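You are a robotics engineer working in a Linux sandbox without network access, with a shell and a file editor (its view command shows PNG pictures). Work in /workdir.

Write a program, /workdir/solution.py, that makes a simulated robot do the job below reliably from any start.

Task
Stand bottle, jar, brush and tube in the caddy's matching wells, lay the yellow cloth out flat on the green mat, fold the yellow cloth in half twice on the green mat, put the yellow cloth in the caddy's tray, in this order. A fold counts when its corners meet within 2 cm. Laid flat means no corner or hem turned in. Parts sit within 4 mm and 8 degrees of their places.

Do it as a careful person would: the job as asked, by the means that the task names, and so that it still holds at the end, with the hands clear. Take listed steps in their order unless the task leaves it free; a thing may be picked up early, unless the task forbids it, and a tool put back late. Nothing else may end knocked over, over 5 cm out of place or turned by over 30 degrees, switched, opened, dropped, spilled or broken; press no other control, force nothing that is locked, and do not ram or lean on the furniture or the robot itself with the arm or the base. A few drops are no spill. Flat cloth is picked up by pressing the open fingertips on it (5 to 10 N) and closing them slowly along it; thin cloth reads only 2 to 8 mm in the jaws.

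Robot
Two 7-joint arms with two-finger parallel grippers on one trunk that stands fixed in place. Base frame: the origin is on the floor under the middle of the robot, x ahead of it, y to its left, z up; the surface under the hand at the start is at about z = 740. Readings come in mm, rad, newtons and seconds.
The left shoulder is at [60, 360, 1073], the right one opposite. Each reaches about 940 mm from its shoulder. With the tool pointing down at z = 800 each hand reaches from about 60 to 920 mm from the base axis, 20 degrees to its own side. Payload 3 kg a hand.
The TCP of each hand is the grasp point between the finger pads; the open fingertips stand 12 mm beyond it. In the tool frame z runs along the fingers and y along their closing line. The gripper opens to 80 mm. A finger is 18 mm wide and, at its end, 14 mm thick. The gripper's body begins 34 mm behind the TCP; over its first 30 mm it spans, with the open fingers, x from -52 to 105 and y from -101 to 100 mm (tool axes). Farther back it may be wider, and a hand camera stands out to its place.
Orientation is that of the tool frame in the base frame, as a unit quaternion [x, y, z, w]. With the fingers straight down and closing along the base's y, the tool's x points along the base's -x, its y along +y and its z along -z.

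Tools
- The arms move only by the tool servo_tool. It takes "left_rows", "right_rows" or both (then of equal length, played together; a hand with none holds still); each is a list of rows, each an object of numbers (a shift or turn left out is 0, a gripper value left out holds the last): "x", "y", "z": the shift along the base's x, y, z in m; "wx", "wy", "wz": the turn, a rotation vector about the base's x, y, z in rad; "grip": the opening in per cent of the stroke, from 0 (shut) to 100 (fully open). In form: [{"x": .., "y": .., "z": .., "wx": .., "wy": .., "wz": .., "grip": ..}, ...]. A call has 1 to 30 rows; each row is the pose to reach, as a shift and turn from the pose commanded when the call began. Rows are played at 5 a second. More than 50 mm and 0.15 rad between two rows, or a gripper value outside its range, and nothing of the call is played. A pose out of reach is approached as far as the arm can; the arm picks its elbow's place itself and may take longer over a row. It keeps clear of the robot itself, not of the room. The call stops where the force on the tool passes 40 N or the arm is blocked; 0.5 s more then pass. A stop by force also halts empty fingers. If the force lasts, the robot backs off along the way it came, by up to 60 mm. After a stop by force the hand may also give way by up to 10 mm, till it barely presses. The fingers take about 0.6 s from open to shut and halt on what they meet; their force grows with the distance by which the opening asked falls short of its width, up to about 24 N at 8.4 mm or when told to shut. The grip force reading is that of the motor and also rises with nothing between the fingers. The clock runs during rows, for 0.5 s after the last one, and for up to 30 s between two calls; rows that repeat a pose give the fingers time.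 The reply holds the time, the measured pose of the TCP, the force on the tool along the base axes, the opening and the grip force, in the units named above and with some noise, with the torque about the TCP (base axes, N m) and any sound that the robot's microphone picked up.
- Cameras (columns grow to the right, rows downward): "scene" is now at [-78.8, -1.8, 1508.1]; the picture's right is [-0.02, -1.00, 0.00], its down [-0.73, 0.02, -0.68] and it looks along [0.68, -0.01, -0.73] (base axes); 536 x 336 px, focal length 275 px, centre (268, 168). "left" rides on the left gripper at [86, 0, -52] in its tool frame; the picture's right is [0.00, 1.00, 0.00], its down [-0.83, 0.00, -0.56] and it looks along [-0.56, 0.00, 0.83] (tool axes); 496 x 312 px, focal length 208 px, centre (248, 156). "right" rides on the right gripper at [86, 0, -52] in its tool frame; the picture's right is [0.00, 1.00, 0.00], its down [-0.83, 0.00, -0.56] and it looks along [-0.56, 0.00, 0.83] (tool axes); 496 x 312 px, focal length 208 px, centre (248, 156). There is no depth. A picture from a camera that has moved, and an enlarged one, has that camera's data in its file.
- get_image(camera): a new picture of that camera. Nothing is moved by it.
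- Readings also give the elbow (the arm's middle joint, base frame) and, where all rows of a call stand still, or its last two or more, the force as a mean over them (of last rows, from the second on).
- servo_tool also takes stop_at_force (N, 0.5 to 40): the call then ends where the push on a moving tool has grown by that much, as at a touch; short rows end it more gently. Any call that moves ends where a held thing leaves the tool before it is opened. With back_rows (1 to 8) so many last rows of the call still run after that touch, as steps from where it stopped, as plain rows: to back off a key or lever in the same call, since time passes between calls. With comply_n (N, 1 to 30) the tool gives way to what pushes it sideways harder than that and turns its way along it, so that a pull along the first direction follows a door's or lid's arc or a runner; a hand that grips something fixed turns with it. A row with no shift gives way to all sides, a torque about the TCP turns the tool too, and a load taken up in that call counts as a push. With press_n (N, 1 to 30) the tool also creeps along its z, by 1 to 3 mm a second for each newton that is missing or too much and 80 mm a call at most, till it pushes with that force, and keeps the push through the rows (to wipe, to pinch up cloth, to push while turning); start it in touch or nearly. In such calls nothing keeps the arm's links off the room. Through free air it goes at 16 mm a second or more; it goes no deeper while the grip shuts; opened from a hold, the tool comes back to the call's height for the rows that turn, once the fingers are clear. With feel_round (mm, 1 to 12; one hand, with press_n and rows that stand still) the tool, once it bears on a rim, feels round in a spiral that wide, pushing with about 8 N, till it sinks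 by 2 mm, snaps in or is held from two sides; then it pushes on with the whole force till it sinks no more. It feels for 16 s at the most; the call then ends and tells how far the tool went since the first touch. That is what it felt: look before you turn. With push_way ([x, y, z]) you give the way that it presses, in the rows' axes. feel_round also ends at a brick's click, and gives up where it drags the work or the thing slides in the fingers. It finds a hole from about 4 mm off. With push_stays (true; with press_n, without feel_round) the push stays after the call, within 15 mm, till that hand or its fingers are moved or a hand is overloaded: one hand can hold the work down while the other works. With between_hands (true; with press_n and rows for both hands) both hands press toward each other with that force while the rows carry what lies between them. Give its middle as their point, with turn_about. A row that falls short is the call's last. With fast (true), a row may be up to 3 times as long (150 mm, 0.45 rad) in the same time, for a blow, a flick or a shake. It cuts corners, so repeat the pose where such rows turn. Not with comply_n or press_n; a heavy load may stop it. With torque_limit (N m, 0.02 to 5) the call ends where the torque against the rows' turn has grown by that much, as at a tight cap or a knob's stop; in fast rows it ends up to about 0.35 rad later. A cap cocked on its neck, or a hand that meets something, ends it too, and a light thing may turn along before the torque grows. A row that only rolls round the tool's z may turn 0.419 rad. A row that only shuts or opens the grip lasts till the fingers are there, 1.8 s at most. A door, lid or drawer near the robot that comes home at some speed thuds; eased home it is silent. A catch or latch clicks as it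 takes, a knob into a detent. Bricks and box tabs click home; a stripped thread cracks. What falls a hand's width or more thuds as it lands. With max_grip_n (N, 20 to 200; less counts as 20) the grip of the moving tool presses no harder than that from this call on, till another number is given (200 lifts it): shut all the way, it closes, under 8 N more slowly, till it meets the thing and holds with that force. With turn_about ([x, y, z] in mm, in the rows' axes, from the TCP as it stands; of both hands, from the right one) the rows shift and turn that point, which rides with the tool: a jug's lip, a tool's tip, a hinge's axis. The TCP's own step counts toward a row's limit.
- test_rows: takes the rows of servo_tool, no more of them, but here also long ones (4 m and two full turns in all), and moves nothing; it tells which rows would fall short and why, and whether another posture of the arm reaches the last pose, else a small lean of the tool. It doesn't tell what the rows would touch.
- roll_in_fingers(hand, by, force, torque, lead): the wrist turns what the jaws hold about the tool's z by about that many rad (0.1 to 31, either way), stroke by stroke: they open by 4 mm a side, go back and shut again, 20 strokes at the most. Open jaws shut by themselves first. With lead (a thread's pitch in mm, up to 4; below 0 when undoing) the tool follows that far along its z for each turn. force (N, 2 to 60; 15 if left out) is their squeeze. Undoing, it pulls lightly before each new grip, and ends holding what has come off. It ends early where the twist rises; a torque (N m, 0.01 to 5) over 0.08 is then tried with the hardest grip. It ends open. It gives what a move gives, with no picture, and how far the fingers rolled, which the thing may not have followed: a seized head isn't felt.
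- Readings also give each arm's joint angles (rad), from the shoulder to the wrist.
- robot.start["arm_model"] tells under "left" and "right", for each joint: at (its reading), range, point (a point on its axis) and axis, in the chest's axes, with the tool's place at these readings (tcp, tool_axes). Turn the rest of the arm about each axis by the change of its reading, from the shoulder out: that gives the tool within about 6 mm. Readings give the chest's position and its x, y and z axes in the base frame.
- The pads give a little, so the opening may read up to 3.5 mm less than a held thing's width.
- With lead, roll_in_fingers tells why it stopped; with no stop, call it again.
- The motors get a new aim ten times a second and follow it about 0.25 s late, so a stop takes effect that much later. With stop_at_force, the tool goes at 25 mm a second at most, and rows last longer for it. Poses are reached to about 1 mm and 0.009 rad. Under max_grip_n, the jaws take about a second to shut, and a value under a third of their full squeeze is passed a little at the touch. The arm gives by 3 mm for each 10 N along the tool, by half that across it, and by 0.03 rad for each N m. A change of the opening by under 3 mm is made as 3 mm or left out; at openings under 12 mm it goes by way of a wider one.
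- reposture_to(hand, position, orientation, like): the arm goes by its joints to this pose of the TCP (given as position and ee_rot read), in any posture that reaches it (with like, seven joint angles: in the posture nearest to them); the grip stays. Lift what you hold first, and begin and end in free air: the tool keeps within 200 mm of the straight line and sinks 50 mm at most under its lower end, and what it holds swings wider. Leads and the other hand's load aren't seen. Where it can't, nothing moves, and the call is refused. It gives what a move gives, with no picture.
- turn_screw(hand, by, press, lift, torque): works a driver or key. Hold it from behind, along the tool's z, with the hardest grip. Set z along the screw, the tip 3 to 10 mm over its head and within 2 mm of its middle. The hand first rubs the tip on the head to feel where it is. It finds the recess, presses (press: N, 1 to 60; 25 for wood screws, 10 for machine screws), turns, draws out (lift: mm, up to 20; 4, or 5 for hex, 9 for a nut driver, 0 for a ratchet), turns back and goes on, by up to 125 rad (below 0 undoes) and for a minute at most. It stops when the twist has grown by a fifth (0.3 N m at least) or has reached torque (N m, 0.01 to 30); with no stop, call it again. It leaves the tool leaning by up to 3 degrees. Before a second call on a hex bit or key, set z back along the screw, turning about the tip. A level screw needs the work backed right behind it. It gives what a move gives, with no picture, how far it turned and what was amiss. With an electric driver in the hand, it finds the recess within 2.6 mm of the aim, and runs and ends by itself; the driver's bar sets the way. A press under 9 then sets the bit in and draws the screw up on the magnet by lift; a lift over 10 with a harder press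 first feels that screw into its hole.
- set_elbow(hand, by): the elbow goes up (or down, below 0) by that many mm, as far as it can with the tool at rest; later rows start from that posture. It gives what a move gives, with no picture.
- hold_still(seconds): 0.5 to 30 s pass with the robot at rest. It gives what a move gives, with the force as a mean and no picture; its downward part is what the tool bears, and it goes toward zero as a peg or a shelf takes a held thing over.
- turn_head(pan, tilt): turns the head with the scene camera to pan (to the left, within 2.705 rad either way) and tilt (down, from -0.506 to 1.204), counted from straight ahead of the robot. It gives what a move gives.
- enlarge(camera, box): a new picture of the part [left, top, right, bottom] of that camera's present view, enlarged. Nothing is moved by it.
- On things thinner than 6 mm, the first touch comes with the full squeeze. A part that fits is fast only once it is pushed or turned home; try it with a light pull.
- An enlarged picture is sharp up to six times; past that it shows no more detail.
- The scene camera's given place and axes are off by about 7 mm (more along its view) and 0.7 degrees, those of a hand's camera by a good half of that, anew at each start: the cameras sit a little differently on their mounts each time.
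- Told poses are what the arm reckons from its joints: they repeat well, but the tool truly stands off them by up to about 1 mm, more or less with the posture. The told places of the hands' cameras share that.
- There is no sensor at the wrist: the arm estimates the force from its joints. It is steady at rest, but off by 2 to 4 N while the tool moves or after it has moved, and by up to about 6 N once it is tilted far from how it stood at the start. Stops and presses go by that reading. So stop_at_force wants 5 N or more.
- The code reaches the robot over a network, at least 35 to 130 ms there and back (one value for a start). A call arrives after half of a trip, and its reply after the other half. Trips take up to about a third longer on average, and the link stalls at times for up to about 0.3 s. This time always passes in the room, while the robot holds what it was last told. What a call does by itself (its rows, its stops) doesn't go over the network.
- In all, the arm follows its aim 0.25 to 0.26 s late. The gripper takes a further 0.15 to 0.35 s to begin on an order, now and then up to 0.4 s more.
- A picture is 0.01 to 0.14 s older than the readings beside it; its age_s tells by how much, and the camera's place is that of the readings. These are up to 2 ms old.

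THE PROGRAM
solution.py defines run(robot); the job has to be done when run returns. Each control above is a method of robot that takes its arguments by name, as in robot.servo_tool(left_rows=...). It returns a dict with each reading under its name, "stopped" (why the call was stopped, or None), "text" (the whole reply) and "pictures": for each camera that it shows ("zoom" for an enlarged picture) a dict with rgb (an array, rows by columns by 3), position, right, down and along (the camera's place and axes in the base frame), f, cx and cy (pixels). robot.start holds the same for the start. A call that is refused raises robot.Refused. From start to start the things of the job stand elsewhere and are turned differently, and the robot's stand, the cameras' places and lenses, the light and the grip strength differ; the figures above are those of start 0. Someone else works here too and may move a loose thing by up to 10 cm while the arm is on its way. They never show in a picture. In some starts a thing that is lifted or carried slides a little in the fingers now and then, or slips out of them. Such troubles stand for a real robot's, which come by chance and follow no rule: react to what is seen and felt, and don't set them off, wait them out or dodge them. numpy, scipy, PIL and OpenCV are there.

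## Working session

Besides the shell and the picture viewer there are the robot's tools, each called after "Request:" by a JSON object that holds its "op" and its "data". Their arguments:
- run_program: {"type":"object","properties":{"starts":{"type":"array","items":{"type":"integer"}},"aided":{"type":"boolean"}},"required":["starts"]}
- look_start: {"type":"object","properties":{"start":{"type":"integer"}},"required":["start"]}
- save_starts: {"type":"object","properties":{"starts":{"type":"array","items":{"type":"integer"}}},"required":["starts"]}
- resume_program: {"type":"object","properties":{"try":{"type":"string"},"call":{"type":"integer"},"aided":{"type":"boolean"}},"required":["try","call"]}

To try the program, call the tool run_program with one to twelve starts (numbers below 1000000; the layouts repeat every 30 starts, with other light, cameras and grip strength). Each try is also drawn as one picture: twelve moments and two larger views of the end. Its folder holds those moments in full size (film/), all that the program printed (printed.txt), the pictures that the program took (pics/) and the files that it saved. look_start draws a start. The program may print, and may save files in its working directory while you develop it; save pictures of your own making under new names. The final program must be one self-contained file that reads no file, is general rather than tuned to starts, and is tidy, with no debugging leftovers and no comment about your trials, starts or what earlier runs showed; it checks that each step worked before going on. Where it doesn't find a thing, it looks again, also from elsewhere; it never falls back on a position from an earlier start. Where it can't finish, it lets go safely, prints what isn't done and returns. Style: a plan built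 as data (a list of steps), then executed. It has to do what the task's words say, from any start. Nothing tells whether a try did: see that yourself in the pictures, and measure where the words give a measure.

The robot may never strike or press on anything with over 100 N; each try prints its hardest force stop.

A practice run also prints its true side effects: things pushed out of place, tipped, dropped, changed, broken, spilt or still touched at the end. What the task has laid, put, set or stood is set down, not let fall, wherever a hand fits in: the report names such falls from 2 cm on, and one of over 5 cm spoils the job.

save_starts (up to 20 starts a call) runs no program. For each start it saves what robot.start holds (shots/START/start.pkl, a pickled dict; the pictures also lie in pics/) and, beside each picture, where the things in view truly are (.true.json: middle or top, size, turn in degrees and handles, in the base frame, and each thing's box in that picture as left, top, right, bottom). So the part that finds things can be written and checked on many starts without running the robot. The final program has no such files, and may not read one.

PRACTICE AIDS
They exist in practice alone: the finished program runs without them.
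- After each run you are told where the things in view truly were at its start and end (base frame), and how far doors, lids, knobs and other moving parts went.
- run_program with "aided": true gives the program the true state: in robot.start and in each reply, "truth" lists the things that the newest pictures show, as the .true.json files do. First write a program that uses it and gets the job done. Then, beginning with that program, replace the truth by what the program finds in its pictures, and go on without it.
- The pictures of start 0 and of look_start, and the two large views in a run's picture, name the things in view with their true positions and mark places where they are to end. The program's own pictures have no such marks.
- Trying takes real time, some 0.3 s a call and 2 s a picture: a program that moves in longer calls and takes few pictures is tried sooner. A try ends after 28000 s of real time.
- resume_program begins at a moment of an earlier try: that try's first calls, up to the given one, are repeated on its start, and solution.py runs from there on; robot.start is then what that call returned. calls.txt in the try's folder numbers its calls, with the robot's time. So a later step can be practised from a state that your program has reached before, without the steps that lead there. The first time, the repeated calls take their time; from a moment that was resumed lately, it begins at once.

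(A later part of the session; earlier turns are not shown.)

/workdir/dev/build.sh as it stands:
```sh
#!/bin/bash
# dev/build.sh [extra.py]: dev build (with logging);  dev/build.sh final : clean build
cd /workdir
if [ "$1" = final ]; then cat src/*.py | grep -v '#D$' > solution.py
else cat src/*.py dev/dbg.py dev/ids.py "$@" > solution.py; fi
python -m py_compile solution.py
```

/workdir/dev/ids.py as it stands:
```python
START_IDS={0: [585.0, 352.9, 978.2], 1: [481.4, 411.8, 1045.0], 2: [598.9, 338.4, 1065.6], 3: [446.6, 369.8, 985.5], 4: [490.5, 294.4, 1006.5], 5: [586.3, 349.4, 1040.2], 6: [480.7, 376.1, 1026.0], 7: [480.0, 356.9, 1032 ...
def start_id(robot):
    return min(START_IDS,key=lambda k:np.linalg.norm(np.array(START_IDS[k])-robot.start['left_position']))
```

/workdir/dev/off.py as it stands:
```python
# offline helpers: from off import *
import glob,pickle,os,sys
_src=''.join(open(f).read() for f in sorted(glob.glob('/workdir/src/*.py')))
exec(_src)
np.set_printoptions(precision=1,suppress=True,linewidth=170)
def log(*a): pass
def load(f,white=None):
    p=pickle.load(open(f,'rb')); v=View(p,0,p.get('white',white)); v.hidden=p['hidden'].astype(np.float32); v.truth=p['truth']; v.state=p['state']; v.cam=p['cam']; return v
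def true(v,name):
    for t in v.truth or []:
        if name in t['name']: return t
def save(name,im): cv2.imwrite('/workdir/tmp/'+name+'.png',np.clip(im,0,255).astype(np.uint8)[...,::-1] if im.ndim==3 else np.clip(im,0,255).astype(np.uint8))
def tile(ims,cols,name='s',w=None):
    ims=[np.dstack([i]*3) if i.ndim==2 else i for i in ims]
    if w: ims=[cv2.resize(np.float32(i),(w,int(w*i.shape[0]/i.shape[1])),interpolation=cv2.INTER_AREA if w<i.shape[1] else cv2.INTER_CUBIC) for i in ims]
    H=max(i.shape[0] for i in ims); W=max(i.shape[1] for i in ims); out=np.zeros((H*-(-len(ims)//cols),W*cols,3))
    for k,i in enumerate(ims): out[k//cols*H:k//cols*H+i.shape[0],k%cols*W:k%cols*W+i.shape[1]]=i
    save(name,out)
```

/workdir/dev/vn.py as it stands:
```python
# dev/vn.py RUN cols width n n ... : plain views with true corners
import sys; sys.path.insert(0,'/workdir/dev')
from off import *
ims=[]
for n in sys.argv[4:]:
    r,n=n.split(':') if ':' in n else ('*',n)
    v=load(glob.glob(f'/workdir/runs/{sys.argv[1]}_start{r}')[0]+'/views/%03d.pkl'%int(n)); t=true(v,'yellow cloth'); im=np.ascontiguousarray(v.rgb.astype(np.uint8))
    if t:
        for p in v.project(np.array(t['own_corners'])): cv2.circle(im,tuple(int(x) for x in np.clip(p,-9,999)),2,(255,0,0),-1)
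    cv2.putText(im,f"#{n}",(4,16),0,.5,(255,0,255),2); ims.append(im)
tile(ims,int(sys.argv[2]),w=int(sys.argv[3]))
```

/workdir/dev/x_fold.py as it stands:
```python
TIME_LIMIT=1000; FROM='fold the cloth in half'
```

```bash
cd /workdir && cat src/30_items.py
```

```text
# ---------------------------------------------------------------- the workplace

OVER_ALL = 130.0


def hand_points(p, opening):
    """Points on the gripper's body, camera and fingers in a pose."""
    bar = [(x, y) for x in np.linspace(-32, 32, 6) for y in np.linspace(-101, 101, 15)]
    stalk = [(x, y) for x in np.linspace(-52, 105, 13) for y in np.linspace(-22, 22, 4)]
    body = [(x, y, z) for x, y in bar + stalk for z in (-34, -49, -64, -85)]
    fingers = [(x, side * (opening / 2 + y), z) for x in (-9, -3, 3, 9) for side in (-1, 1)
               for y, z in (*((y, FINGERTIP) for y in np.linspace(0, 14, 5)), (17, -10), (24, -30))]
    return p[:3] + rotation(p).apply(body), p[:3] + rotation(p).apply(fingers)


def clearance(points, bodies):
    return min((body.distance(points) for body in bodies), default=np.inf)


def arm_balls(hand, p):
    """Balls, as middles and radii, that fill the gripper, the wrist and the forearm's end in a pose."""
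    wrist = p[:3] - np.outer([110, 160, 210, 260], rotation(p).apply(UP))
    forearm = wrist[2] - np.outer([-35, 88, 170], towards(bearing(hand, p))) + np.outer([0, 0, 40], UP)
    gripper = np.vstack(hand_points(p, STROKE))
    return np.vstack([wrist, forearm, gripper]), np.r_[[58] * 5, [85] * 2, [4] * len(gripper)]


def gap_between(poses):
    (lefts, left_radii), (rights, right_radii) = (arm_balls(hand, poses[hand]) for hand in HANDS)
    return (np.linalg.norm(lefts[:, None] - rights, axis=2) - left_radii[:, None] - right_radii).min()


def parting(p, other):
    """The shift that gives a hand room from the other one, where that is close."""
    return np.clip(240 - apart(p, other), 0, 60) * unit(level(p[:3] - other[:3], 0))


class Bench:
    """The robot at its table, with what it has last seen there."""

    def __init__(self, robot):
        self.arms = Arms(robot)
        self.cameras = Cameras(self.arms)
        self.mat = self.mat_half = self.caddy = None
        self.bodies = {}

    def park(self, *hands):
        """Takes the open hands aside; one by one where they cannot go together."""
        for group in (hands, *zip(hands), *zip(hands)):
            with suppress(Setback):
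                self._withdraw([hand for hand in group if not self._is_parked(hand)])
        for hand in hands:
            if self.arms.height(hand) > 100 and (self.arms.is_twisted(hand) or not self._is_parked(hand)):
                self.arms.reposture(hand, pose(PARKING[hand], 0.0))
        if not all(map(self._is_parked, hands)):
            raise Setback("an arm cannot be taken aside")

    def _is_parked(self, hand):
        return np.linalg.norm(self.arms.position(hand) - PARKING[hand]) < 20

    def _withdraw(self, hands):
        paths = {}
        for hand in hands:
            start = self.arms.pose(hand)
            parted = shifted(start, parting(start, self.arms.position(OTHER[hand])) + max(TABLE + 70 - start[2], 0) * UP)
            raised = shifted(parted, max(TABLE + 150 - parted[2], 0) * UP)
            paths[hand] = [reaching(hand, parted), reaching(hand, raised), pose(PARKING[hand], 0.0)]
        if paths:
            self.arms.move(paths, opening=dict.fromkeys(paths, STROKE))

    def travel(self, targets, openings=None):
        """Takes empty hands to their poses, over all that stands on the table."""
        paths = {}
        for hand, target in targets.items():
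            start, end = self.arms.pose(hand), target.copy()
            if apart(start, end) > 60 or abs(start[5] - end[5]) > 0.5:
                end = shifted(end, parting(end, targets[OTHER[hand]])) if OTHER[hand] in targets else end
                start[2], end[2] = max(start[2], TABLE + OVER_ALL), max(end[2], TABLE + OVER_ALL)
            else:
                start[2] = max(start[2], min(end[2], TABLE + 60))
            paths[hand] = [start, end, target]
        self.arms.move(paths, opening=openings or dict.fromkeys(targets, STROKE), dwell=1)

    def from_rims(self, points):
        """How far each point is from the tray's walls and the row of wells, as seen from above."""
        outside = (np.abs(self.caddy.local(points) - CADDY_MIDDLE) - CADDY_HALF).max(-1)
        return np.maximum(outside, TRAY_HALF - 3 - np.abs(self.caddy.local(points)).max(-1))

    def ground(self, points):
        """The height of the caddy's floor or of the table under each point."""
        return np.where((np.abs(self.caddy.local(points) - CADDY_MIDDLE) < CADDY_HALF).all(-1), FLOOR, 0.0)

    def is_over_mat(self, points, margin=0.0):
        return bool((np.abs(self.mat.local(points)) < self.mat_half + margin).all())

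    def others(self, item=None):
        return [body for body in self.bodies.values() if body.item is not item]

    def room(self, points, item=None):
        """How far the points keep from the caddy's rims and from the items but one."""
        over_rims = np.maximum(self.from_rims(points), points[..., 2] - TABLE - RIM)
        return min(clearance(points, self.others(item)), over_rims.min())

    def look_round(self):
        """Finds the mat and the caddy, first from the head and then from the hands."""
        self.park(*HANDS)
        for pan in (None, -0.4, 0.4, 0.0):
            if pan is not None:
                self.arms.robot.turn_head(pan=pan, tilt=0.8)
            scene = self.cameras.look("scene")
            try:
                self.mat, self.mat_half = find_mat(scene)
                break
            except Setback:
                continue
        else:
            raise Setback("the green mat is not in sight")
        self._calibrate(RIGHT, self.mat.at(-50, -150, 360), self.mat.angle + np.pi / 2)
        self.survey_mat()
        self.park(RIGHT)
        near = spot_caddy(scene, self.mat.origin)
        self._calibrate(LEFT, level(near, TABLE + 270) - 50 * self.mat.u, self.mat.angle)
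        self.caddy = find_caddy(self.cameras.look(LEFT), near)

    def _calibrate(self, hand, point, yaw):
        for turn in (0.0, 0.6, -0.6, 1.2):
            self.travel({hand: pose(point, yaw + turn)})
            try:
                return self.cameras.calibrate(hand)
            except Setback:
                continue
        raise Setback(f"the {hand} camera does not show the finger pads clearly")

    def survey_mat(self):
        self.travel({RIGHT: pose(self.mat.at(-50, -150, 360), self.mat.angle + np.pi / 2)})
        self.mat, self.mat_half = find_mat(self.cameras.look(RIGHT))
        log("mat", self.mat.origin, np.degrees(self.mat.angle), self.mat_half)  #D

    def views_of(self, place, height):
        """Pictures of a place from three sides."""
        yaws, views = bearing(LEFT, place) + np.array([1.1, -0.3, -1.7]), []
        for yaw in yaws if self.arms.yaw[LEFT] > yaws[1] else yaws[::-1]:
            self.travel({LEFT: reaching(LEFT, pose(level(place, TABLE + height) - (0.5 * height - 60) * towards(yaw), yaw))})
            self.arms.unwind(LEFT)
            views.append(self.cameras.look(LEFT))
        return views

    def survey_caddy(self):
        """Finds the caddy and the items anew; looks around for what shows badly, and closely at what has strayed."""
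        self.bodies, sightings, doubtful = {}, [], ITEMS
        for place in ((0, 45), (0, 300), (220, 120), (-100, 200)):
            views = self.views_of(self.caddy.at(*place), 240)
            if not sightings:
                self.caddy = find_caddy(views[1], self.caddy.origin)
            sightings += [self._sight(item, views, self.caddy.at(*place), 300) for item in doubtful]
            best = {body.item: body for body in sorted(sightings, key=lambda body: body.score)}
            doubtful = [item for item in ITEMS if best[item].score < GOOD_SCORE]
            if not doubtful:
                break
        for item, body in best.items():
            if not body.stands or apart(body.foot, self.caddy.origin) > 220:
                best[item] = self._sight(item, self.views_of(body.middle, 170), body.middle, 120)
            if best[item].score < LEAST_SCORE:
                raise Setback(f"the {item.name} is not in sight")
        self.bodies = best

    def _sight(self, item, views, near, half):
        well = self.caddy.at(*item.well, FLOOR)
        return Body(item, well, UP) if Finder(item.top, views).fills(well) else Finder(item, views).anywhere(near, half)


# ---------------------------------------------------------------- standing the items in their wells

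OVER_RIMS = RIM + 15.0
MOST_ROLLS = 4
FREE_TABLE = ((0, 330), (-80, 330), (-80, 390), (0, 390), (110, 300))


class Stowing:
    """Moves the items into their wells, with the left hand. What has fallen over is first stood up on the table."""

    def __init__(self, bench):
        self.bench, self.arms, self.cameras = bench, bench.arms, bench.cameras
        self.held_width = None
        self.rolls = 0

    def is_stowed(self, item):
        body = self.bench.bodies.get(item)
        return body is not None and body.stands and apart(body.foot, self.bench.caddy.at(*item.well)) < 12

    def check(self, last):
        self.bench.survey_caddy()
        for item in ITEMS[:ITEMS.index(last) + 1]:
            if not self.is_stowed(item):
                raise Setback(f"the {item.name} does not stand in its well")

    def restore(self):
        """Sees to the first item that has left its well, if there is one."""
        self.bench.survey_caddy()
        for item in ITEMS:
            if not self.is_stowed(item):
                return self.stand(item)

    def stand(self, item):
        """Does what brings the item nearer to its well, from how all items stand or lie."""
        if not self.bench.bodies:
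            self.bench.survey_caddy()
        fallen = [body for body in self.bench.others() if not body.stands]
        try:
            if fallen:
                self._get_out(max(fallen, key=lambda body: body.middle[2]))
            elif not self.is_stowed(item):
                self._stow(item)
        except Exception:
            if self.arms.holds(LEFT):
                self._lower(shifted(self.arms.pose(LEFT), (14 - self.arms.height(LEFT)) * UP))
            raise
        finally:
            self._release()
        if self.arms.is_twisted(LEFT):
            self.bench.park(LEFT)

    def _stow(self, item):
        bench, foot = self.bench, self.bench.bodies[item].foot
        attitude = self._attitude(item, foot)
        if attitude is None:
            return self._get_out(bench.bodies[item])
        bench.travel({LEFT: pose(bench.caddy.at(*item.well, OVER_ALL), attitude[-1])})
        well = find_well(self.cameras.look(LEFT), item, bench.caddy, bench.others())
        bench.travel({LEFT: pose(level(foot, TABLE + OVER_ALL), attitude[-1])})
        body = Finder(item, [self.cameras.look(LEFT)]).standing(level(foot, TABLE + bench.ground(foot)))
        if body.score < LEAST_SCORE or apart(body.foot, foot) > 9:
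            raise Setback(f"the {item.name} is no longer where it stood")
        start, end = (np.r_[place + item.grip_height * UP, attitude] for place in (body.foot, well))
        self._pick(item, start)
        self._carry(body, start, end)
        self._lower(shifted(end, -2 * UP))
        log(" down", item.name, self.arms.position(LEFT) - end[:3], self.arms.force(LEFT))  #D
        self._check_hold(item)
        if self.arms.position(LEFT)[2] > end[2] + 0.7 * (RIM - FLOOR):
            self._carry(Body(item, well, UP), self.arms.pose(LEFT), start)
            raise Setback(f"the {item.name} met the rim of its well")

    def _attitude(self, item, foot):
        """The turn and lean of the hand that keep it clear of the other items, at both ends of the way; or None."""
        caddy, ranked = self.bench.caddy, []
        places = [place + item.grip_height * UP for place in (foot, caddy.at(*item.well, FLOOR))]
        for yaw in set(yaw_choices(LEFT, places[0], caddy.angle, np.pi / 12)) & set(yaw_choices(LEFT, places[1], caddy.angle, np.pi / 12)):
            for lean in (0.0, 0.26, -0.26, 0.45, -0.45):
                grips = [pose(place, yaw, lean, yaw) for place in places]
                if all(within_reach(LEFT, p) for p in grips):
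                    room = min(self._room(p, Body(item, p[:3] - item.grip_height * UP, UP)) for p in grips)
                    ranked.append((room > 2, min(room, 10) - 10 * abs(lean) - 0.7 * abs(yaw - caddy.angle), grips[0][3:]))
        fits, _, attitude = max(ranked, key=lambda entry: entry[:2], default=(False, 0, None))
        log("attitude", item.name, fits, _, attitude)  #D
        return attitude if fits else None

    def _room(self, p, body):
        """How far the open hand in this pose about the body keeps from all that it must not touch."""
        gripper, fingers = hand_points(p, self._opening(body.item))
        points = np.vstack([gripper, fingers])
        over_ground = points[:, 2] - TABLE - self.bench.ground(points)
        return min(self.bench.room(points, body.item), body.distance(gripper) + 4,
                   over_ground[:len(gripper)].min(), 3 * over_ground.min())

    def _get_out(self, body):
        """Takes a body to the free table. Where the hand lacks room, rolls it clear or takes a neighbour away."""
        if self._set_aside(body):
            self.rolls = 0
        elif not body.stands and self.rolls < MOST_ROLLS and self._roll_clear(body):
            self.rolls += 1
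        else:
            self.rolls = 0
            loose = [other for other in self.bench.others(body.item)
                     if not self.is_stowed(other.item) and apart(other.middle, body.middle) < 140]
            if not any(map(self._set_aside, sorted(loose, key=lambda other: apart(other.middle, body.middle)))):
                raise Setback(f"there is no room to grip the {body.item.name}")

    def _set_aside(self, body):
        """Stands the body on the free table, or lays it there ready for that. Tells whether there was a way to."""
        item = body.item
        spots = [self.bench.caddy.at(*place) for place in (FREE_TABLE[::-1] if body.stands else FREE_TABLE)]
        spot = max(spots, key=lambda spot: min(clearance(spot, self.bench.others(item)), 150))
        _, start, end = max(self._handlings(body, spot), key=lambda choice: choice[0], default=(0, None, None))
        if start is None:
            return False
        log("ACT raise", item.name, _, start, end, round(np.degrees(body.carried(start, end).tilt)))  #D
        self.bench.travel({LEFT: np.r_[level(start, TABLE + OVER_ALL), start[3:]]})
        self._pick(item, start)
        self._carry(body, start, end)
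        above = level(end, max(TABLE + 75, self.arms.position(LEFT)[2]))
        turned_round = pose(above, end[5], start[3:5] @ towards(start[5])[:2], end[5])
        self.arms.move({LEFT: [np.r_[above, start[3:]], turned_round, np.r_[above, end[3:]], shifted(end, 12 * UP)]}, step=20)
        self._lower(shifted(end, -7 * UP))
        return True

    def _handlings(self, body, spot):
        """Ranked pairs of poses: one that grips the body across its axis, and one that stands or lays it on the spot."""
        item, course = body.item, heading(body.axis)
        is_upright = body.tilt < 0.1
        yaws = yaw_choices(LEFT, body.middle, course, np.pi / 6 if is_upright else np.pi)
        heights = (item.grip_height,) if is_upright else item.side_grips
        for yaw, lean, height, short in product(yaws, np.linspace(-0.56, 0.56, 17), heights, (0, 4, 7)):
            start = pose(body.at(height), yaw, lean, yaw)
            start[:3] -= short * rotation(start).apply(UP)
            room = self._room(start, body) if within_reach(LEFT, start) else 0
            if room < 2.5:
                continue
            tilt = body.tilt * np.cos(yaw - course)
            for kept, merit in (*((np.clip(tilt, -share * item.sway, share * item.sway), 12 - 3 * share) for share in (0, 0.5, 1)),
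                                (np.copysign(np.pi / 2, tilt), 0)):
                end_lean = lean + tilt - kept
                end_yaw = bearing(LEFT, spot) + (1.45 if merit else 0.4 - np.pi * (tilt > 0))
                end = pose(spot, end_yaw, end_lean, end_yaw)
                end[2] -= body.carried(start, end).bottom
                end_room = self._room(end, body.carried(start, end)) if abs(end_lean) < 1.35 and within_reach(LEFT, end) else 0
                if end_room > 4:
                    yield merit + min(room, 7) + min(end_room, 12) / 2 - short / 2 - 2 * abs(lean), start, end

    def _roll_clear(self, body):
        """Rolls a lying item under the shut fingertips, away from what it lies against. Tells whether it could."""
        ranked = []
        for sign, turn, height in product((1, -1), (0, 0.5, 1, 1.5), body.item.side_grips[:2]):
            way = sign * towards(heading(body.axis) + np.pi / 2)
            top = body.at(height) + (body.item.radius + FINGERTIP) * UP - 6 * way
            for yaw in yaw_choices(LEFT, top, heading(body.axis) + turn * np.pi):
                start = pose(top, yaw)
                hand = np.vstack([part for t in (0, 20, 40) for part in hand_points(shifted(start, t * way), 0)])
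                if within_reach(LEFT, start) and self.bench.room(hand, body.item) > 1.5:
                    ahead = np.linspace(body.foot, body.at(body.item.height), 6) + (body.item.radius + 12) * way
                    ranked.append((self.bench.room(ahead * [1, 1, 0] + (TABLE + 10) * UP, body.item) - 3 * (turn % 1), start, way))
        if not ranked:
            return False
        _, start, way = max(ranked, key=lambda entry: entry[0])
        log("ACT roll", body.item.name, _, start, way)  #D
        self.bench.travel({LEFT: np.r_[level(start, TABLE + OVER_ALL), start[3:]]}, {LEFT: 0})
        self.arms.move({LEFT: shifted(start, 12 * UP)}, step=20)
        self._lower(shifted(start, -5 * UP))
        self.arms.shift([LEFT], 38 * way, step=4, press_n=6, may_stop=True)
        return True

    @staticmethod
    def _opening(item):
        return 2 * item.radius + 15

    def _pick(self, item, grip):
        self.arms.move({LEFT: [np.r_[level(grip, TABLE + OVER_ALL), grip[3:]], np.r_[level(grip, TABLE + 115), grip[3:]]]},
                       opening={LEFT: self._opening(item)}, dwell=2)
        self.arms.move({LEFT: grip}, step=5, stop_at_force=8, may_stop=True)
        if np.linalg.norm(self.arms.position(LEFT) - grip[:3]) > 5:
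            raise Setback(f"the hand met something on its way to the {item.name}")
        self.arms.jaws({LEFT: [0, 0]})
        log(" grip", self.arms.width(LEFT), self.arms.squeeze(LEFT))  #D
        self.held_width = self.arms.width(LEFT)
        if not -6 < self.held_width - 2 * item.radius < 3:
            raise Setback(f"the jaws did not close on the {item.name}")

    def _check_hold(self, item):
        if abs(self.arms.width(LEFT) - self.held_width) > 2:
            raise Setback(f"the {item.name} slid in the fingers")

    def _carry(self, body, start, end):
        """Takes the held body till the hand is over the end, as low and as straight as the rims and the items allow.

        It feels for its hold before and on a rim, where a body that has slid down would drag the caddy along.
        """
        load = np.vstack([body.outline, *hand_points(start, 2 * body.item.radius)])
        vias = [level(self.bench.caddy.at(u, v), start[2]) for u in range(-90, 91, 30) for v in range(-75, 256, 30)]
        vias = sorted(vias, key=lambda via: apart(start, via) + apart(via, end))[:40]
        for least, via in product((FLOOR + 6, OVER_RIMS, 65, 105), [(start[:3] + end[:3]) / 2, *vias]):
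            track = np.r_[np.linspace(start[:3], via, 15), np.linspace(via, end[:3], 15)[1:]]
            shifts = (track - start[:3]) * [1, 1, 0]
            at_rims = self.bench.from_rims(body.outline + shifts[:, None]).min(1) < 12
            needs = np.maximum(least, OVER_RIMS * at_rims)
            heights = (needs - np.linalg.norm(shifts - shifts[:, None], axis=2)).max(1)
            shifts[:, 2] = np.maximum(heights - body.bottom, 6)
            if clearance(load + shifts[:, None], self.bench.others(body.item)) > 7:
                break
        log(" way", least, self.bench.caddy.local(via), shifts[::4, 2])  #D
        first = np.argmax(at_rims)
        onward = first + np.argmax(np.linalg.norm(track[first:] - track[first], axis=1) > 20)
        for leg in filter(len, np.split(shifts, [first + 1, onward + 1])):
            self.arms.move({LEFT: [shifted(start, shift) for shift in leg]}, step=20, gently=True, dwell=1)
            self._check_hold(body.item)

    def _lower(self, p):
        self.arms.move({LEFT: p}, step=4, stop_at_force=6, may_stop=True)

    def _release(self):
        """Opens the hand, if it holds something, and lifts it clear."""
        if self.arms.holds(LEFT):
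            self.arms.jaws({LEFT: np.minimum(self.arms.width(LEFT) + np.array([5, 10, 15, 15]), STROKE)})
        if self.arms.height(LEFT) < OVER_ALL - 10:
            self.arms.shift([LEFT], (OVER_ALL - self.arms.height(LEFT)) * UP, step=25)
```

```bash
cd /workdir && ls; ls -d runs/* 2>/dev/null | tail -15; sed -n 585,596p */054_start2/calls.txt 2>/dev/null | cut -c1-200; echo "TIME_LIMIT=2000; FROM='turn the packet'" > dev/x_fold.py; dev/build.sh dev/x_fold.py; cat dev/fo.py
```

```text
__pycache__
dev
pics
runs
shots
solution.py
src
start0
tmp
runs/051_start4
runs/052_start4
runs/053_start4
runs/054_start0
runs/054_start1
runs/054_start11
runs/054_start14
runs/054_start17
runs/054_start2
runs/054_start20
runs/054_start24
runs/054_start3
runs/054_start6
runs/054_start7
runs/054_start8
585 987.7 s get_image
586 987.8 s get_image
587 992.6 s servo_tool
588 994.8 s servo_tool
589 996.4 s reposture_to
590 996.5 s get_image
591 996.9 s get_image
592 997.0 s enlarge
593 999.4 s servo_tool
594 1001.5 s reposture_to
595 1001.6 s get_image
596 1004.6 s servo_tool
# dev/fo.py RUN: one line per fold / tray stage
import sys,re,glob,ast,numpy as np
for d in sorted(glob.glob(f'/workdir/runs/{sys.argv[1]}_*'),key=lambda d:int(re.findall(r'start(\d+)',d)[0])):
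    o=''; tc=None; s=d.split('start')[-1]
    for l in open(d+'/log.txt'):
        w=l.split()
        if 'TRUE' in l: tc=np.array(ast.literal_eval(re.search(r'\[\[.*\]\]',l)[0])); tag=w[1]; n=w[2]
        def meet(k): return np.sort([np.linalg.norm(tc[i]-tc[j]) for i in range(4) for j in range(i)]).round().astype(int)[k].tolist()
        if l.startswith(' hem'): o+=f'\n{s}: hem'
        elif l.startswith(' brink'): o+=f' {float(w[1]):.0f}'
        elif l.startswith(' snap shut'): o+=f' {w[2]} v{np.sort(tc[:,1])[:2].tolist()} w {w[5]} {w[6]} g {w[8]} {w[9]}'
        elif l.startswith(' far right'): o+=f' s{(np.sort(tc[:,2])[2:]-143).tolist()}'
        elif l.startswith(' snap folded'): m=meet(slice(None)); o+=f' {w[2]} meet {m[:2] if m[-1]>200 else m}'
        elif l.startswith(' snap turned') or l.startswith(' snap drawn') or 'TRUE intray' in l or 'TRUE scooped' in l: o+=f' | {tag} {n} {meet(-1)}'
        elif l.startswith('SETBACK') and not l.split(None,2)[2].startswith(('lay','stand')): o+=' !'+l.split(' : ')[1][:50].strip()
    print(o,end='')
print()
```

Request:
{"op": "resume_program", "data": {"try": "054_start2", "call": 592, "aided": true}}

```text
start 2: the program ran to its end; ended at 1123 s after 79 calls; force stops 0; side effects: none; picture: runs/055_start2/film.png
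truly, at the start (base frame, mm): alcohol bottle middle [477.0, 152.0, 788.0], turned -45.0 degrees; flux jar middle [481.0, 7.0, 765.0], turned -45.0 degrees; dusting brush middle [407.0, 74.0, 783.0], turned -45.0 degrees; swab tube middle [548.0, 81.0, 778.0], turned -45.0 degrees; yellow cloth middle [819.0, -204.0, 758.0], its own corners [[892.0, -138.0, 741.0], [866.0, -225.0, 741.0], [788.0, -258.0, 744.0], [729.0, -131.0, 741.0]], 21% lying open; green mat top [827.0, -191.0, 740.0], turned -45.0 degrees; caddy's tray top [481.0, 78.0, 744.0], turned -45.0 degrees; cleaning caddy middle [506.0, 103.0, 751.0], turned -45.0 degrees
truly, at the end (base frame, mm): alcohol bottle middle [524.0, 241.0, 788.0], turned -45.0 degrees; flux jar middle [569.0, 195.0, 765.0], turned -45.0 degrees; dusting brush middle [613.0, 152.0, 783.0], turned -45.0 degrees; swab tube middle [647.0, 117.0, 778.0], turned -45.0 degrees; yellow cloth middle [480.0, 73.0, 750.0], its own corners [[477.0, -24.0, 752.0], [469.0, -29.0, 747.0], [481.0, -25.0, 746.0], [481.0, -25.0, 750.0]], 26% lying open; green mat top [827.0, -191.0, 740.0], turned -45.0 degrees; caddy's tray top [481.0, 78.0, 744.0], turned -45.0 degrees; cleaning caddy middle [506.0, 103.0, 751.0], turned -45.0 degrees
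All is done.
```

```bash
cd /workdir && tail -42 runs/055_start2/log.txt | cut -c1-230; tail -30 runs/055_start2/trace.txt | cut -c1-200
```

```text
caddy -0.36 -0.13 5.5 0.53
 fills bottle 0.89 {'centre': [524.0, 241.0, 788.0], 'tilt': 0, 'yaw': -45.0}
 fills jar 0.73 {'centre': [569.0, 195.0, 765.0], 'tilt': 0, 'yaw': -45.0}
 fills brush 0.74 {'centre': [613.0, 152.0, 783.0], 'tilt': 0, 'yaw': -45.0}
 fills tube 0.8 {'centre': [647.0, 117.0, 778.0], 'tilt': 0, 'yaw': -45.0}
DONE 1021.6 find the mat, the caddy and the items
mat [829.5, -187.5, 740.0] -45.0 [310.4, 185.3]
  TRUE survey #11 [[-84, -13, 7], [-85, -15, 1], [-89, -12, 2], [-86, -13, 5]] 0.26 19.0
 shape [[-240.0, -155.0], [-86.0, -154.0], [-85.0, -7.0], [-233.0, -1.0]] sides [154.0, 147.0, 148.0, 154.0] stray 3 gaps [4.0, 1.0, 1.0, 2.0] trueoff [208.0, 139.0, 6.0, 144.0] meet [3.0, 4.0, 4.0, 5.0, 6.0, 7.0] area 230
DONE 1030.8 find the cloth
 slid [17.1] [[1.5, 1.2, 6.2]]
  TRUE slid #12 [[-93, -176, 8], [-94, -175, 1], [-92, -170, 2], [-94, -174, 5]] 0.27 16.0
 snap slid #12 1044.0 w 80.0 60.0 g 0.0 0.0
  TRUE survey #14 [[-93, -176, 8], [-94, -175, 1], [-92, -170, 2], [-94, -174, 5]] 0.27 16.0
 shape [[-244.0, -175.0], [-94.0, -173.0], [-94.0, -26.0], [-243.0, -16.0]] sides [151.0, 147.0, 150.0, 159.0] stray 4 gaps [4.0, 2.0, 1.0, 4.0] trueoff [150.0, 1.0, 145.0, 216.0] meet [4.0, 4.0, 5.0, 5.0, 7.0, 8.0] area 232
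DONE 1046.3 turn the packet
 unwound left 1051.5 [-1.0, -0.9, 1.5, 2.3, 1.0, 1.2, 0.5]
 unwound left 1057.2 [0.2, -0.1, 0.2, 2.5, 0.0, 0.8, -0.4]
caddy 0.77 -0.07 5.5 0.52
 fills bottle 0.89 {'centre': [524.0, 241.0, 788.0], 'tilt': 0, 'yaw': -45.0}
 fills jar 0.7 {'centre': [569.0, 195.0, 765.0], 'tilt': 0, 'yaw': -45.0}
 fills brush 0.71 {'centre': [613.0, 152.0, 783.0], 'tilt': 0, 'yaw': -45.0}
 fills tube 0.82 {'centre': [647.0, 117.0, 778.0], 'tilt': 0, 'yaw': -45.0}
 hem [[-240.1, -178.3], [-87.2, -174.6]]
  TRUE hem #19 [[-93, -176, 8], [-94, -175, 1], [-92, -170, 2], [-94, -174, 5]] 0.27 16.0
 brink -208.76 35.98 10.15 4.7
 slid [18.9, 20.3] [[-0.1, 1.5, 4.9], [1.5, 1.7, 5.8]]
  TRUE slid #20 [[-91, -235, 0], [-92, -231, -12], [-89, -228, -6], [-91, -233, -4]] 0.26 13.0
 snap slid #20 1077.7 w 60.0 60.0 g 0.1 0.0
  TRUE shut #22 [[-93, -236, 21], [-93, -233, 16], [-91, -231, 16], [-93, -235, 19]] 0.25 22.0
 snap shut #21 1089.6 w 4.9 4.1 g 42.2 41.7
  TRUE apex #23 [[-92, -158, 208], [-93, -161, 204], [-90, -160, 202], [-92, -159, 206]] 0.07 208.0
 snap apex #23 1093.7 w 4.3 4.1 g 41.8 41.6
  TRUE down #25 [[-365, -107, 43], [-366, -107, 38], [-363, -106, 35], [-365, -107, 40]] 0.23 43.0
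 snap down #24 1104.3 w 4.9 4.1 g 41.8 42.4
  TRUE folded #27 [[-365, -134, 12], [-367, -143, 7], [-361, -132, 6], [-361, -132, 10]] 0.26 28.0
 snap folded #26 1109.7 w 30.2 30.2 g 0.1 0.1
 unwound right 1117.3 [-0.3, -0.3, 0.1, 2.5, 0.0, 1.0, -0.3]
  TRUE intray #29 [[69, -75, 12], [66, -84, 7], [72, -73, 6], [72, -73, 10]] 0.26 28.0
 shape [[-511.0, -133.0], [-361.0, -144.0], [-357.0, 25.0], [-503.0, 19.0]] sides [150.0, 169.0, 146.0, 153.0] stray 7 gaps [3.0, 7.0, 2.0, 6.0] trueoff [144.0, 6.0, 157.0, 206.0] meet [4.0, 5.0, 7.0, 11.0, 13.0, 13.0] area 239
 tray [-77.3, -83.9] [78.3, 82.3]
DONE 1120.0 put the cloth in the tray
1036.8 4 {'stop_at_force': 15} r [659.8, -129.5, 763.9] F[0.1, 0.3, 1.1] w60.0 g0.0 
1038.5 6 {'press_n': 6.0} r [659.9, -129.1, 757.6] F[-0.8, 0.2, 4.8] w60.0 g0.2 
1042.1 15 {'press_n': 6.0} r [646.6, -144.2, 757.1] F[1.5, 1.2, 6.2] w60.0 g0.0 
1044.0 3  r [645.4, -144.1, 792.9] F[0.7, -0.3, -1.3] w60.0 g0.0 
1046.3 8  r [631.5, -202.3, 1070.9] F[0.4, -0.7, -0.9] w80.0 g0.0 
1049.3 9  l [462.6, 75.1, 980.2] F[-1.4, 0.4, -0.5] w80.0 g0.1 
1054.5 12  l [471.4, 153.0, 980.7] F[-1.3, -0.1, 0.2] w80.0 g0.0 
1060.1 11  l [548.4, 158.0, 979.7] F[-1.9, 0.3, 1.7] w80.0 g0.0 
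1064.8 16  l [444.9, 420.0, 1049.7] F[-1.2, 0.2, -0.3] w80.0 g0.1 
1068.4 15  l [550.8, -135.2, 830.4] F[-1.2, 0.0, 0.5] w80.0 g0.1 r [640.8, -222.6, 830.1] F[0.6, -0.2, 0.6] w80.0 g0.1 
1070.6 7  l [601.9, -86.1, 790.4] F[-0.1, -0.3, 1.6] w60.0 g0.1 r [695.4, -176.4, 790.0] F[0.5, 0.5, 1.1] w60.0 g0.2 
1072.2 4 {'stop_at_force': 15} l [601.2, -88.1, 763.0] F[0.2, 1.2, 1.2] w60.0 g0.0 r [694.9, -175.7, 763.7] F[0.5, -0.1, 1.3] w60.0 g0.1 
1074.0 6 {'press_n': 6.0} l [602.4, -87.9, 758.8] F[-1.0, 0.9, 5.8] w60.0 g0.1 r [694.2, -174.7, 760.5] F[1.5, -1.3, 5.7] w60.0 g0.0 
1076.5 10 {'press_n': 6.0} l [566.2, -132.5, 758.9] F[-0.1, 1.5, 4.9] w60.0 g0.0 r [656.7, -221.5, 760.3] F[1.5, 1.7, 5.8] w60.0 g0.0 
1077.7 3  l [565.1, -132.9, 796.2] F[-0.1, -0.4, 0.6] w60.0 g0.1 r [654.9, -222.3, 796.5] F[0.7, -0.2, -0.2] w60.0 g0.0 
1080.9 11  l [492.7, -200.6, 743.9] F[0.2, 1.4, 0.0] w69.9 g0.1 r [588.4, -296.4, 744.2] F[0.3, 2.3, 0.8] w69.9 g0.1 
1083.1 4 {'stop_at_force': 15} l [521.0, -171.8, 744.0] F[-1.2, 0.7, -1.5] w69.9 g0.1 r [617.7, -267.1, 744.0] F[-1.1, 1.5, 0.1] w69.9 g0.1 
1084.7 5  l [523.0, -169.9, 778.6] F[-0.4, 0.7, -0.2] w69.9 g0.1 r [619.0, -266.0, 778.0] F[-0.4, 1.6, -1.1] w69.9 g0.0 
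1087.0 9  l [510.1, -185.0, 753.7] F[1.4, 2.7, 8.0] w4.9 g42.1 r [605.3, -279.4, 751.9] F[1.7, 2.5, 10.3] w4.1 g41.9 
1088.3 1 {'max_grip_n': 20} l [509.6, -185.0, 753.5] F[2.3, 1.6, 7.2] w5.8 g21.7 r [605.4, -279.4, 751.7] F[1.0, 2.6, 10.0] w4.6 g22.3 
1089.6 1 {'max_grip_n': 200} l [509.9, -184.8, 753.6] F[1.1, 0.6, 7.8] w4.9 g42.2 r [605.4, -279.3, 751.8] F[0.9, 2.3, 10.4] w4.1 g41.7 
1093.7 17  l [555.0, -136.8, 932.9] F[-1.2, 0.0, 1.5] w4.3 g41.8 r [650.6, -233.9, 933.6] F[0.1, 0.3, -0.7] w4.1 g41.6 
1100.4 30  l [474.0, 165.5, 913.1] F[-1.2, -0.3, 0.9] w4.3 g42.2 r [569.4, 69.7, 913.5] F[0.7, -0.1, -0.8] w4.1 g42.0 
1104.3 17  l [402.9, 90.8, 770.3] F[0.2, 2.5, 11.3] w4.9 g41.8 r [497.4, -2.4, 767.9] F[0.5, 0.5, 1.8] w4.1 g42.4 
1106.8 8  l [382.2, 76.3, 768.5] F[-1.2, -0.6, 0.6] w30.2 g0.0 r [479.7, -21.6, 771.2] F[0.4, 0.8, 0.3] w30.2 g0.0 
1108.5 6 {'press_n': 6.0} l [383.0, 75.5, 762.8] F[-0.8, -0.2, 2.9] w30.2 g0.2 r [477.7, -19.7, 762.8] F[0.9, -0.1, 2.9] w30.2 g0.2 
1109.7 3  l [383.0, 75.3, 807.3] F[-0.5, -1.3, 0.7] w30.2 g0.1 r [477.3, -19.8, 807.4] F[-0.7, -0.3, -0.8] w30.2 g0.1 
1115.8 21  l [445.3, 420.1, 1050.4] F[-1.1, 0.6, 0.9] w80.0 g0.1 r [479.8, -449.6, 1049.2] F[0.3, 0.0, 0.9] w80.0 g0.1 
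1120.0 10  l [467.4, 63.1, 980.0] F[-2.1, -0.4, 1.4] w80.0 g0.0 
1122.7 9  l [444.9, 420.5, 1050.3] F[-1.3, -1.9, 1.6] w80.0 g0.0 
```

View /workdir/runs/055_start2/film.png

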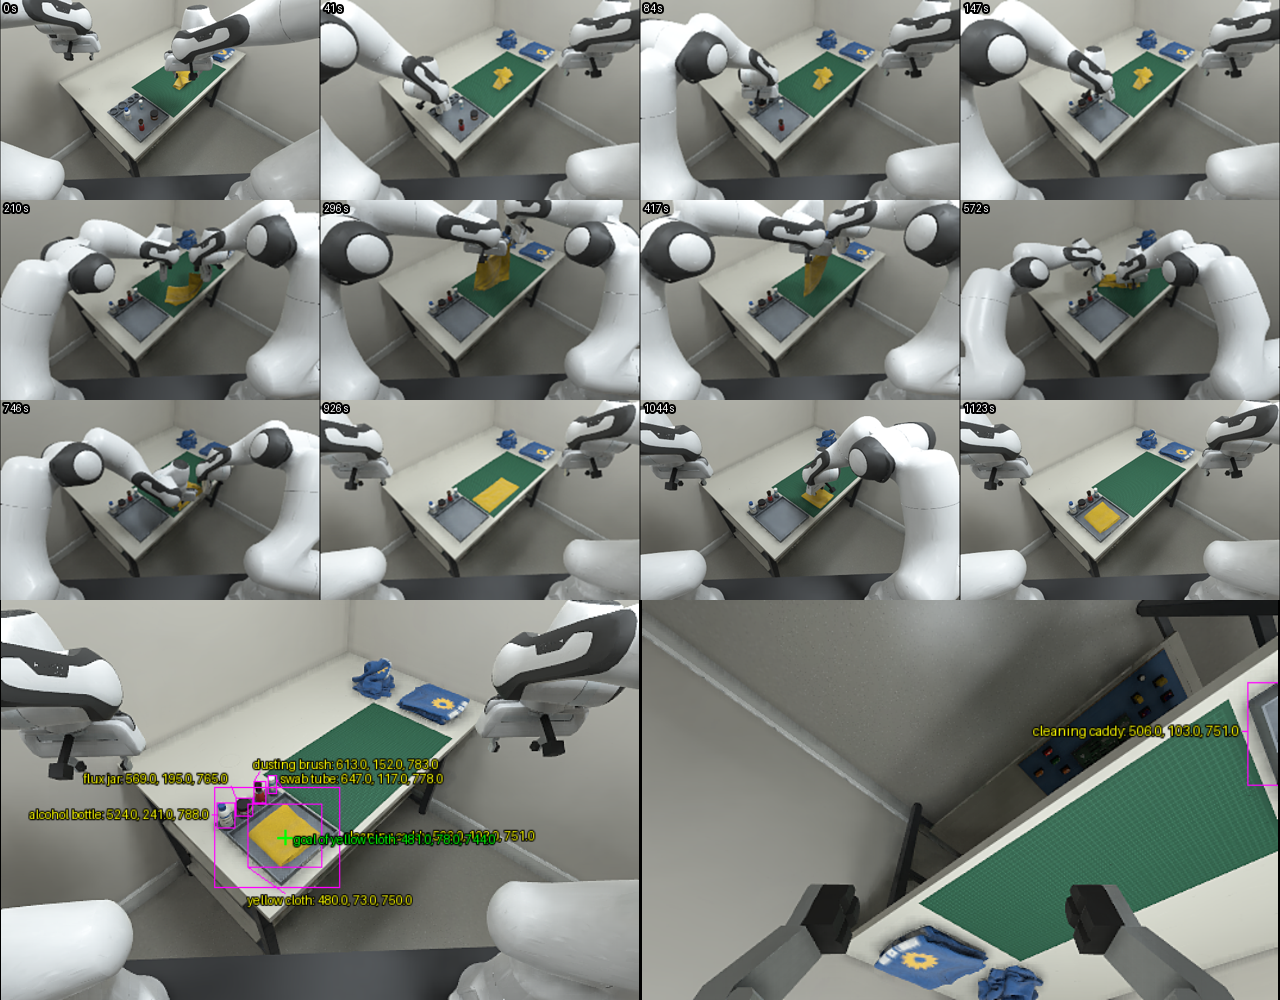

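```bash
cd /workdir && python dev/vn.py 055 3 420 2:21 2:22 2:23 2:24 2:25 2:29; tail -8 runs/054_start17/calls.txt; tail -12 runs/054_start17/log.txt | cut -c1-200; grep -n "fills tube" runs/054_start17/log.txt runs/054_start24/log.txt | cut -c1-200
```

```text
679 1123.5 s servo_tool
680 1124.6 s servo_tool
681 1128.6 s servo_tool
682 1130.8 s servo_tool
683 1130.9 s get_image
684 1131.0 s get_image
685 1131.1 s enlarge
686 1133.1 s servo_tool
 unwound left 1096.2 [-0.3, -0.5, 0.2, 2.6, 0.1, 1.0, -0.2]
  TRUE aim #165 [[-85, -16, 8], [-83, -14, 6], [-86, -21, 4], [-91, -12, 9]] 0.26 24.0
  TRUE scooped #166 [[-81, -18, 8], [-80, -16, 6], [-83, -24, 4], [-87, -12, 9]] 0.24 25.0
  TRUE pinched #167 [[-83, -19, 9], [-81, -19, 6], [-83, -24, 4], [-88, -14, 9]] 0.23 32.0
 pinch right 1111.6 [-173.1, -146.1] 38.0 lean 0.0 z 15.3 w 3.1 23.7 OK
  TRUE turned #168 [[-108, -101, 7], [-104, -101, 5], [-112, -100, 4], [-104, -92, 9]] 0.24 37.0
 snap turned #168 1115.3 w 79.8 3.1 g 0.1 23.6
  TRUE drawn #169 [[-346, -127, 13], [-337, -118, 9], [-344, -117, 8], [-336, -110, 14]] 0.25 40.0
 snap drawn #169 1119.9 w 79.8 3.1 g 0.1 23.3
  TRUE intray #171 [[80, -77, 13], [93, -67, 9], [85, -65, 8], [93, -60, 14]] 0.27 29.0
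 shape [[-489.0, -134.0], [-338.0, -128.0], [-359.0, 25.0], [-502.0, 12.0]] sides [151.0, 155.0, 144.0, 146.0] stray 9 gaps [2.0, 12.0, 0.0, 0.0] trueoff [136.0, 10.0, 138.0, 202.0] meet [7.0, 9.0, 11
DONE 1130.8 put the cloth in the tray
runs/054_start17/log.txt:14: fills tube 0.14 {'centre': [477.0, 152.0, 778.0], 'tilt': 0, 'yaw': -45.0}
runs/054_start17/log.txt:33: fills tube 0.14 {'centre': [477.0, 152.0, 778.0], 'tilt': 0, 'yaw': -45.0}
runs/054_start17/log.txt:48: fills tube 0.13 {'centre': [477.0, 152.0, 778.0], 'tilt': 0, 'yaw': -45.0}
runs/054_start17/log.txt:63: fills tube 0.14 {'centre': [477.0, 152.0, 778.0], 'tilt': 0, 'yaw': -45.0}
runs/054_start17/log.txt:79: fills tube 0.84 {'centre': [576.0, 187.0, 778.0], 'tilt': 0, 'yaw': -45.0}
runs/054_start17/log.txt:401: fills tube 0.24 {'centre': [577.0, 179.0, 780.0], 'tilt': 16, 'yaw': -44.0}
runs/054_start17/log.txt:403: fills tube 0.15 {'centre': [577.0, 179.0, 780.0], 'tilt': 16, 'yaw': -44.0}
runs/054_start24/log.txt:14: fills tube 0.13 {'centre': [477.0, 152.0, 778.0], 'tilt': 0, 'yaw': -45.0}
runs/054_start24/log.txt:33: fills tube 0.14 {'centre': [477.0, 152.0, 778.0], 'tilt': 0, 'yaw': -45.0}
runs/054_start24/log.txt:49: fills tube 0.16 {'centre': [477.0, 152.0, 778.0], 'tilt': 0, 'yaw': -45.0}
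runs/054_start24/log.txt:67: fills tube 0.13 {'centre': [477.0, 152.0, 778.0], 'tilt': 0, 'yaw': -45.0}
runs/054_start24/log.txt:82: fills tube 0.73 {'centre': [577.0, 188.0, 778.0], 'tilt': 0, 'yaw': -45.0}
```

View /workdir/tmp/s.png

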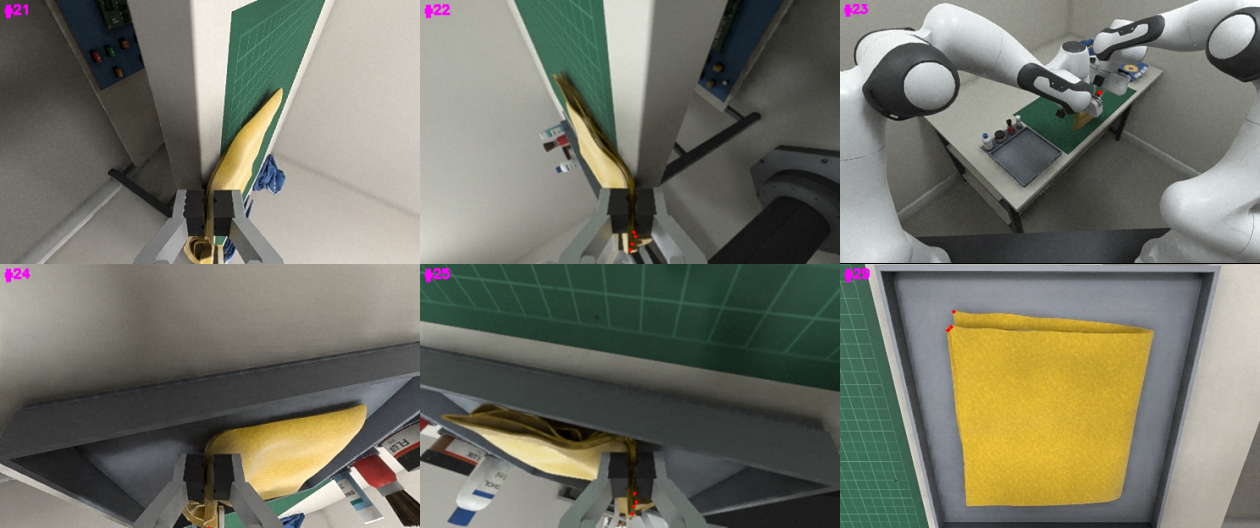

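```bash
cd /workdir && sed -n 395,410p runs/054_start17/log.txt | cut -c1-260; cat > dev/x_rest.py <<'E'
TIME_LIMIT=2000
def trimmed(plan,bench,folding):
    DBG['bench']=bench
    return [plan[0],plan[-1]]
E
dev/build.sh dev/x_rest.py
```

```text
 unwound left 1072.4 [-0.8, -1.1, 1.3, 2.6, 1.1, 1.3, 0.5]
 unwound left 1077.8 [0.3, -0.4, 0.1, 2.8, 0.1, 0.8, -0.4]
caddy 0.37 0.01 5.5 0.49
 fills bottle 0.84 {'centre': [453.0, 310.0, 788.0], 'tilt': 0, 'yaw': -45.0}
 fills jar 0.64 {'centre': [500.0, 264.0, 765.0], 'tilt': 0, 'yaw': -45.0}
 fills brush 0.73 {'centre': [541.0, 222.0, 783.0], 'tilt': 0, 'yaw': -45.0}
 fills tube 0.24 {'centre': [577.0, 179.0, 780.0], 'tilt': 16, 'yaw': -44.0}
 found tube [577.6, 179.3, 783.0] 14 -107 0.42 up [575.8, 175.9, 749.9] 0.52 {'centre': [577.0, 179.0, 780.0], 'tilt': 16, 'yaw': -44.0}
 fills tube 0.15 {'centre': [577.0, 179.0, 780.0], 'tilt': 16, 'yaw': -44.0}
 found tube [576.5, 177.8, 780.9] 13 -90 0.32 up [573.9, 175.1, 749.5] 0.52 {'centre': [577.0, 179.0, 780.0], 'tilt': 16, 'yaw': -44.0}
 unwound left 1096.2 [-0.3, -0.5, 0.2, 2.6, 0.1, 1.0, -0.2]
  TRUE aim #165 [[-85, -16, 8], [-83, -14, 6], [-86, -21, 4], [-91, -12, 9]] 0.26 24.0
  TRUE scooped #166 [[-81, -18, 8], [-80, -16, 6], [-83, -24, 4], [-87, -12, 9]] 0.24 25.0
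  TRUE pinched #167 [[-83, -19, 9], [-81, -19, 6], [-83, -24, 4], [-88, -14, 9]] 0.23 32.0
 pinch right 1111.6 [-173.1, -146.1] 38.0 lean 0.0 z 15.3 w 3.1 23.7 OK
  TRUE turned #168 [[-108, -101, 7], [-104, -101, 5], [-112, -100, 4], [-104, -92, 9]] 0.24 37.0
```

Request:
{"op": "resume_program", "data": {"try": "054_start17", "call": 686, "aided": true}}

```text
start 17: the program ran to its end; ended at 1327 s after 106 calls; force stops 0; side effects: none; picture: runs/056_start17/film.png
truly, at the start (base frame, mm): alcohol bottle middle [407.0, 223.0, 788.0], turned -45.0 degrees; flux jar middle [410.0, 78.0, 765.0], turned -45.0 degrees; dusting brush middle [336.0, 145.0, 783.0], turned -45.0 degrees; swab tube middle [477.0, 152.0, 778.0], turned -45.0 degrees; yellow cloth middle [749.0, -133.0, 758.0], its own corners [[822.0, -68.0, 741.0], [795.0, -154.0, 741.0], [717.0, -187.0, 744.0], [659.0, -60.0, 741.0]], 21% lying open; green mat top [757.0, -120.0, 740.0], turned -45.0 degrees; caddy's tray top [410.0, 148.0, 744.0], turned -45.0 degrees; cleaning caddy middle [435.0, 173.0, 751.0], turned -45.0 degrees
truly, at the end (base frame, mm): alcohol bottle middle [453.0, 310.0, 788.0], turned -45.0 degrees; flux jar middle [500.0, 265.0, 765.0], turned -44.0 degrees; dusting brush middle [541.0, 223.0, 783.0], turned -45.0 degrees; swab tube middle [577.0, 187.0, 778.0], turned 133.0 degrees; yellow cloth middle [416.0, 136.0, 749.0], its own corners [[413.0, 38.0, 753.0], [429.0, 37.0, 749.0], [425.0, 42.0, 748.0], [435.0, 41.0, 754.0]], 27% lying open; green mat top [757.0, -120.0, 740.0], turned -45.0 degrees; caddy's tray top [410.0, 149.0, 744.0], turned -45.0 degrees; cleaning caddy middle [435.0, 174.0, 751.0], turned -45.0 degrees
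All is done.
```

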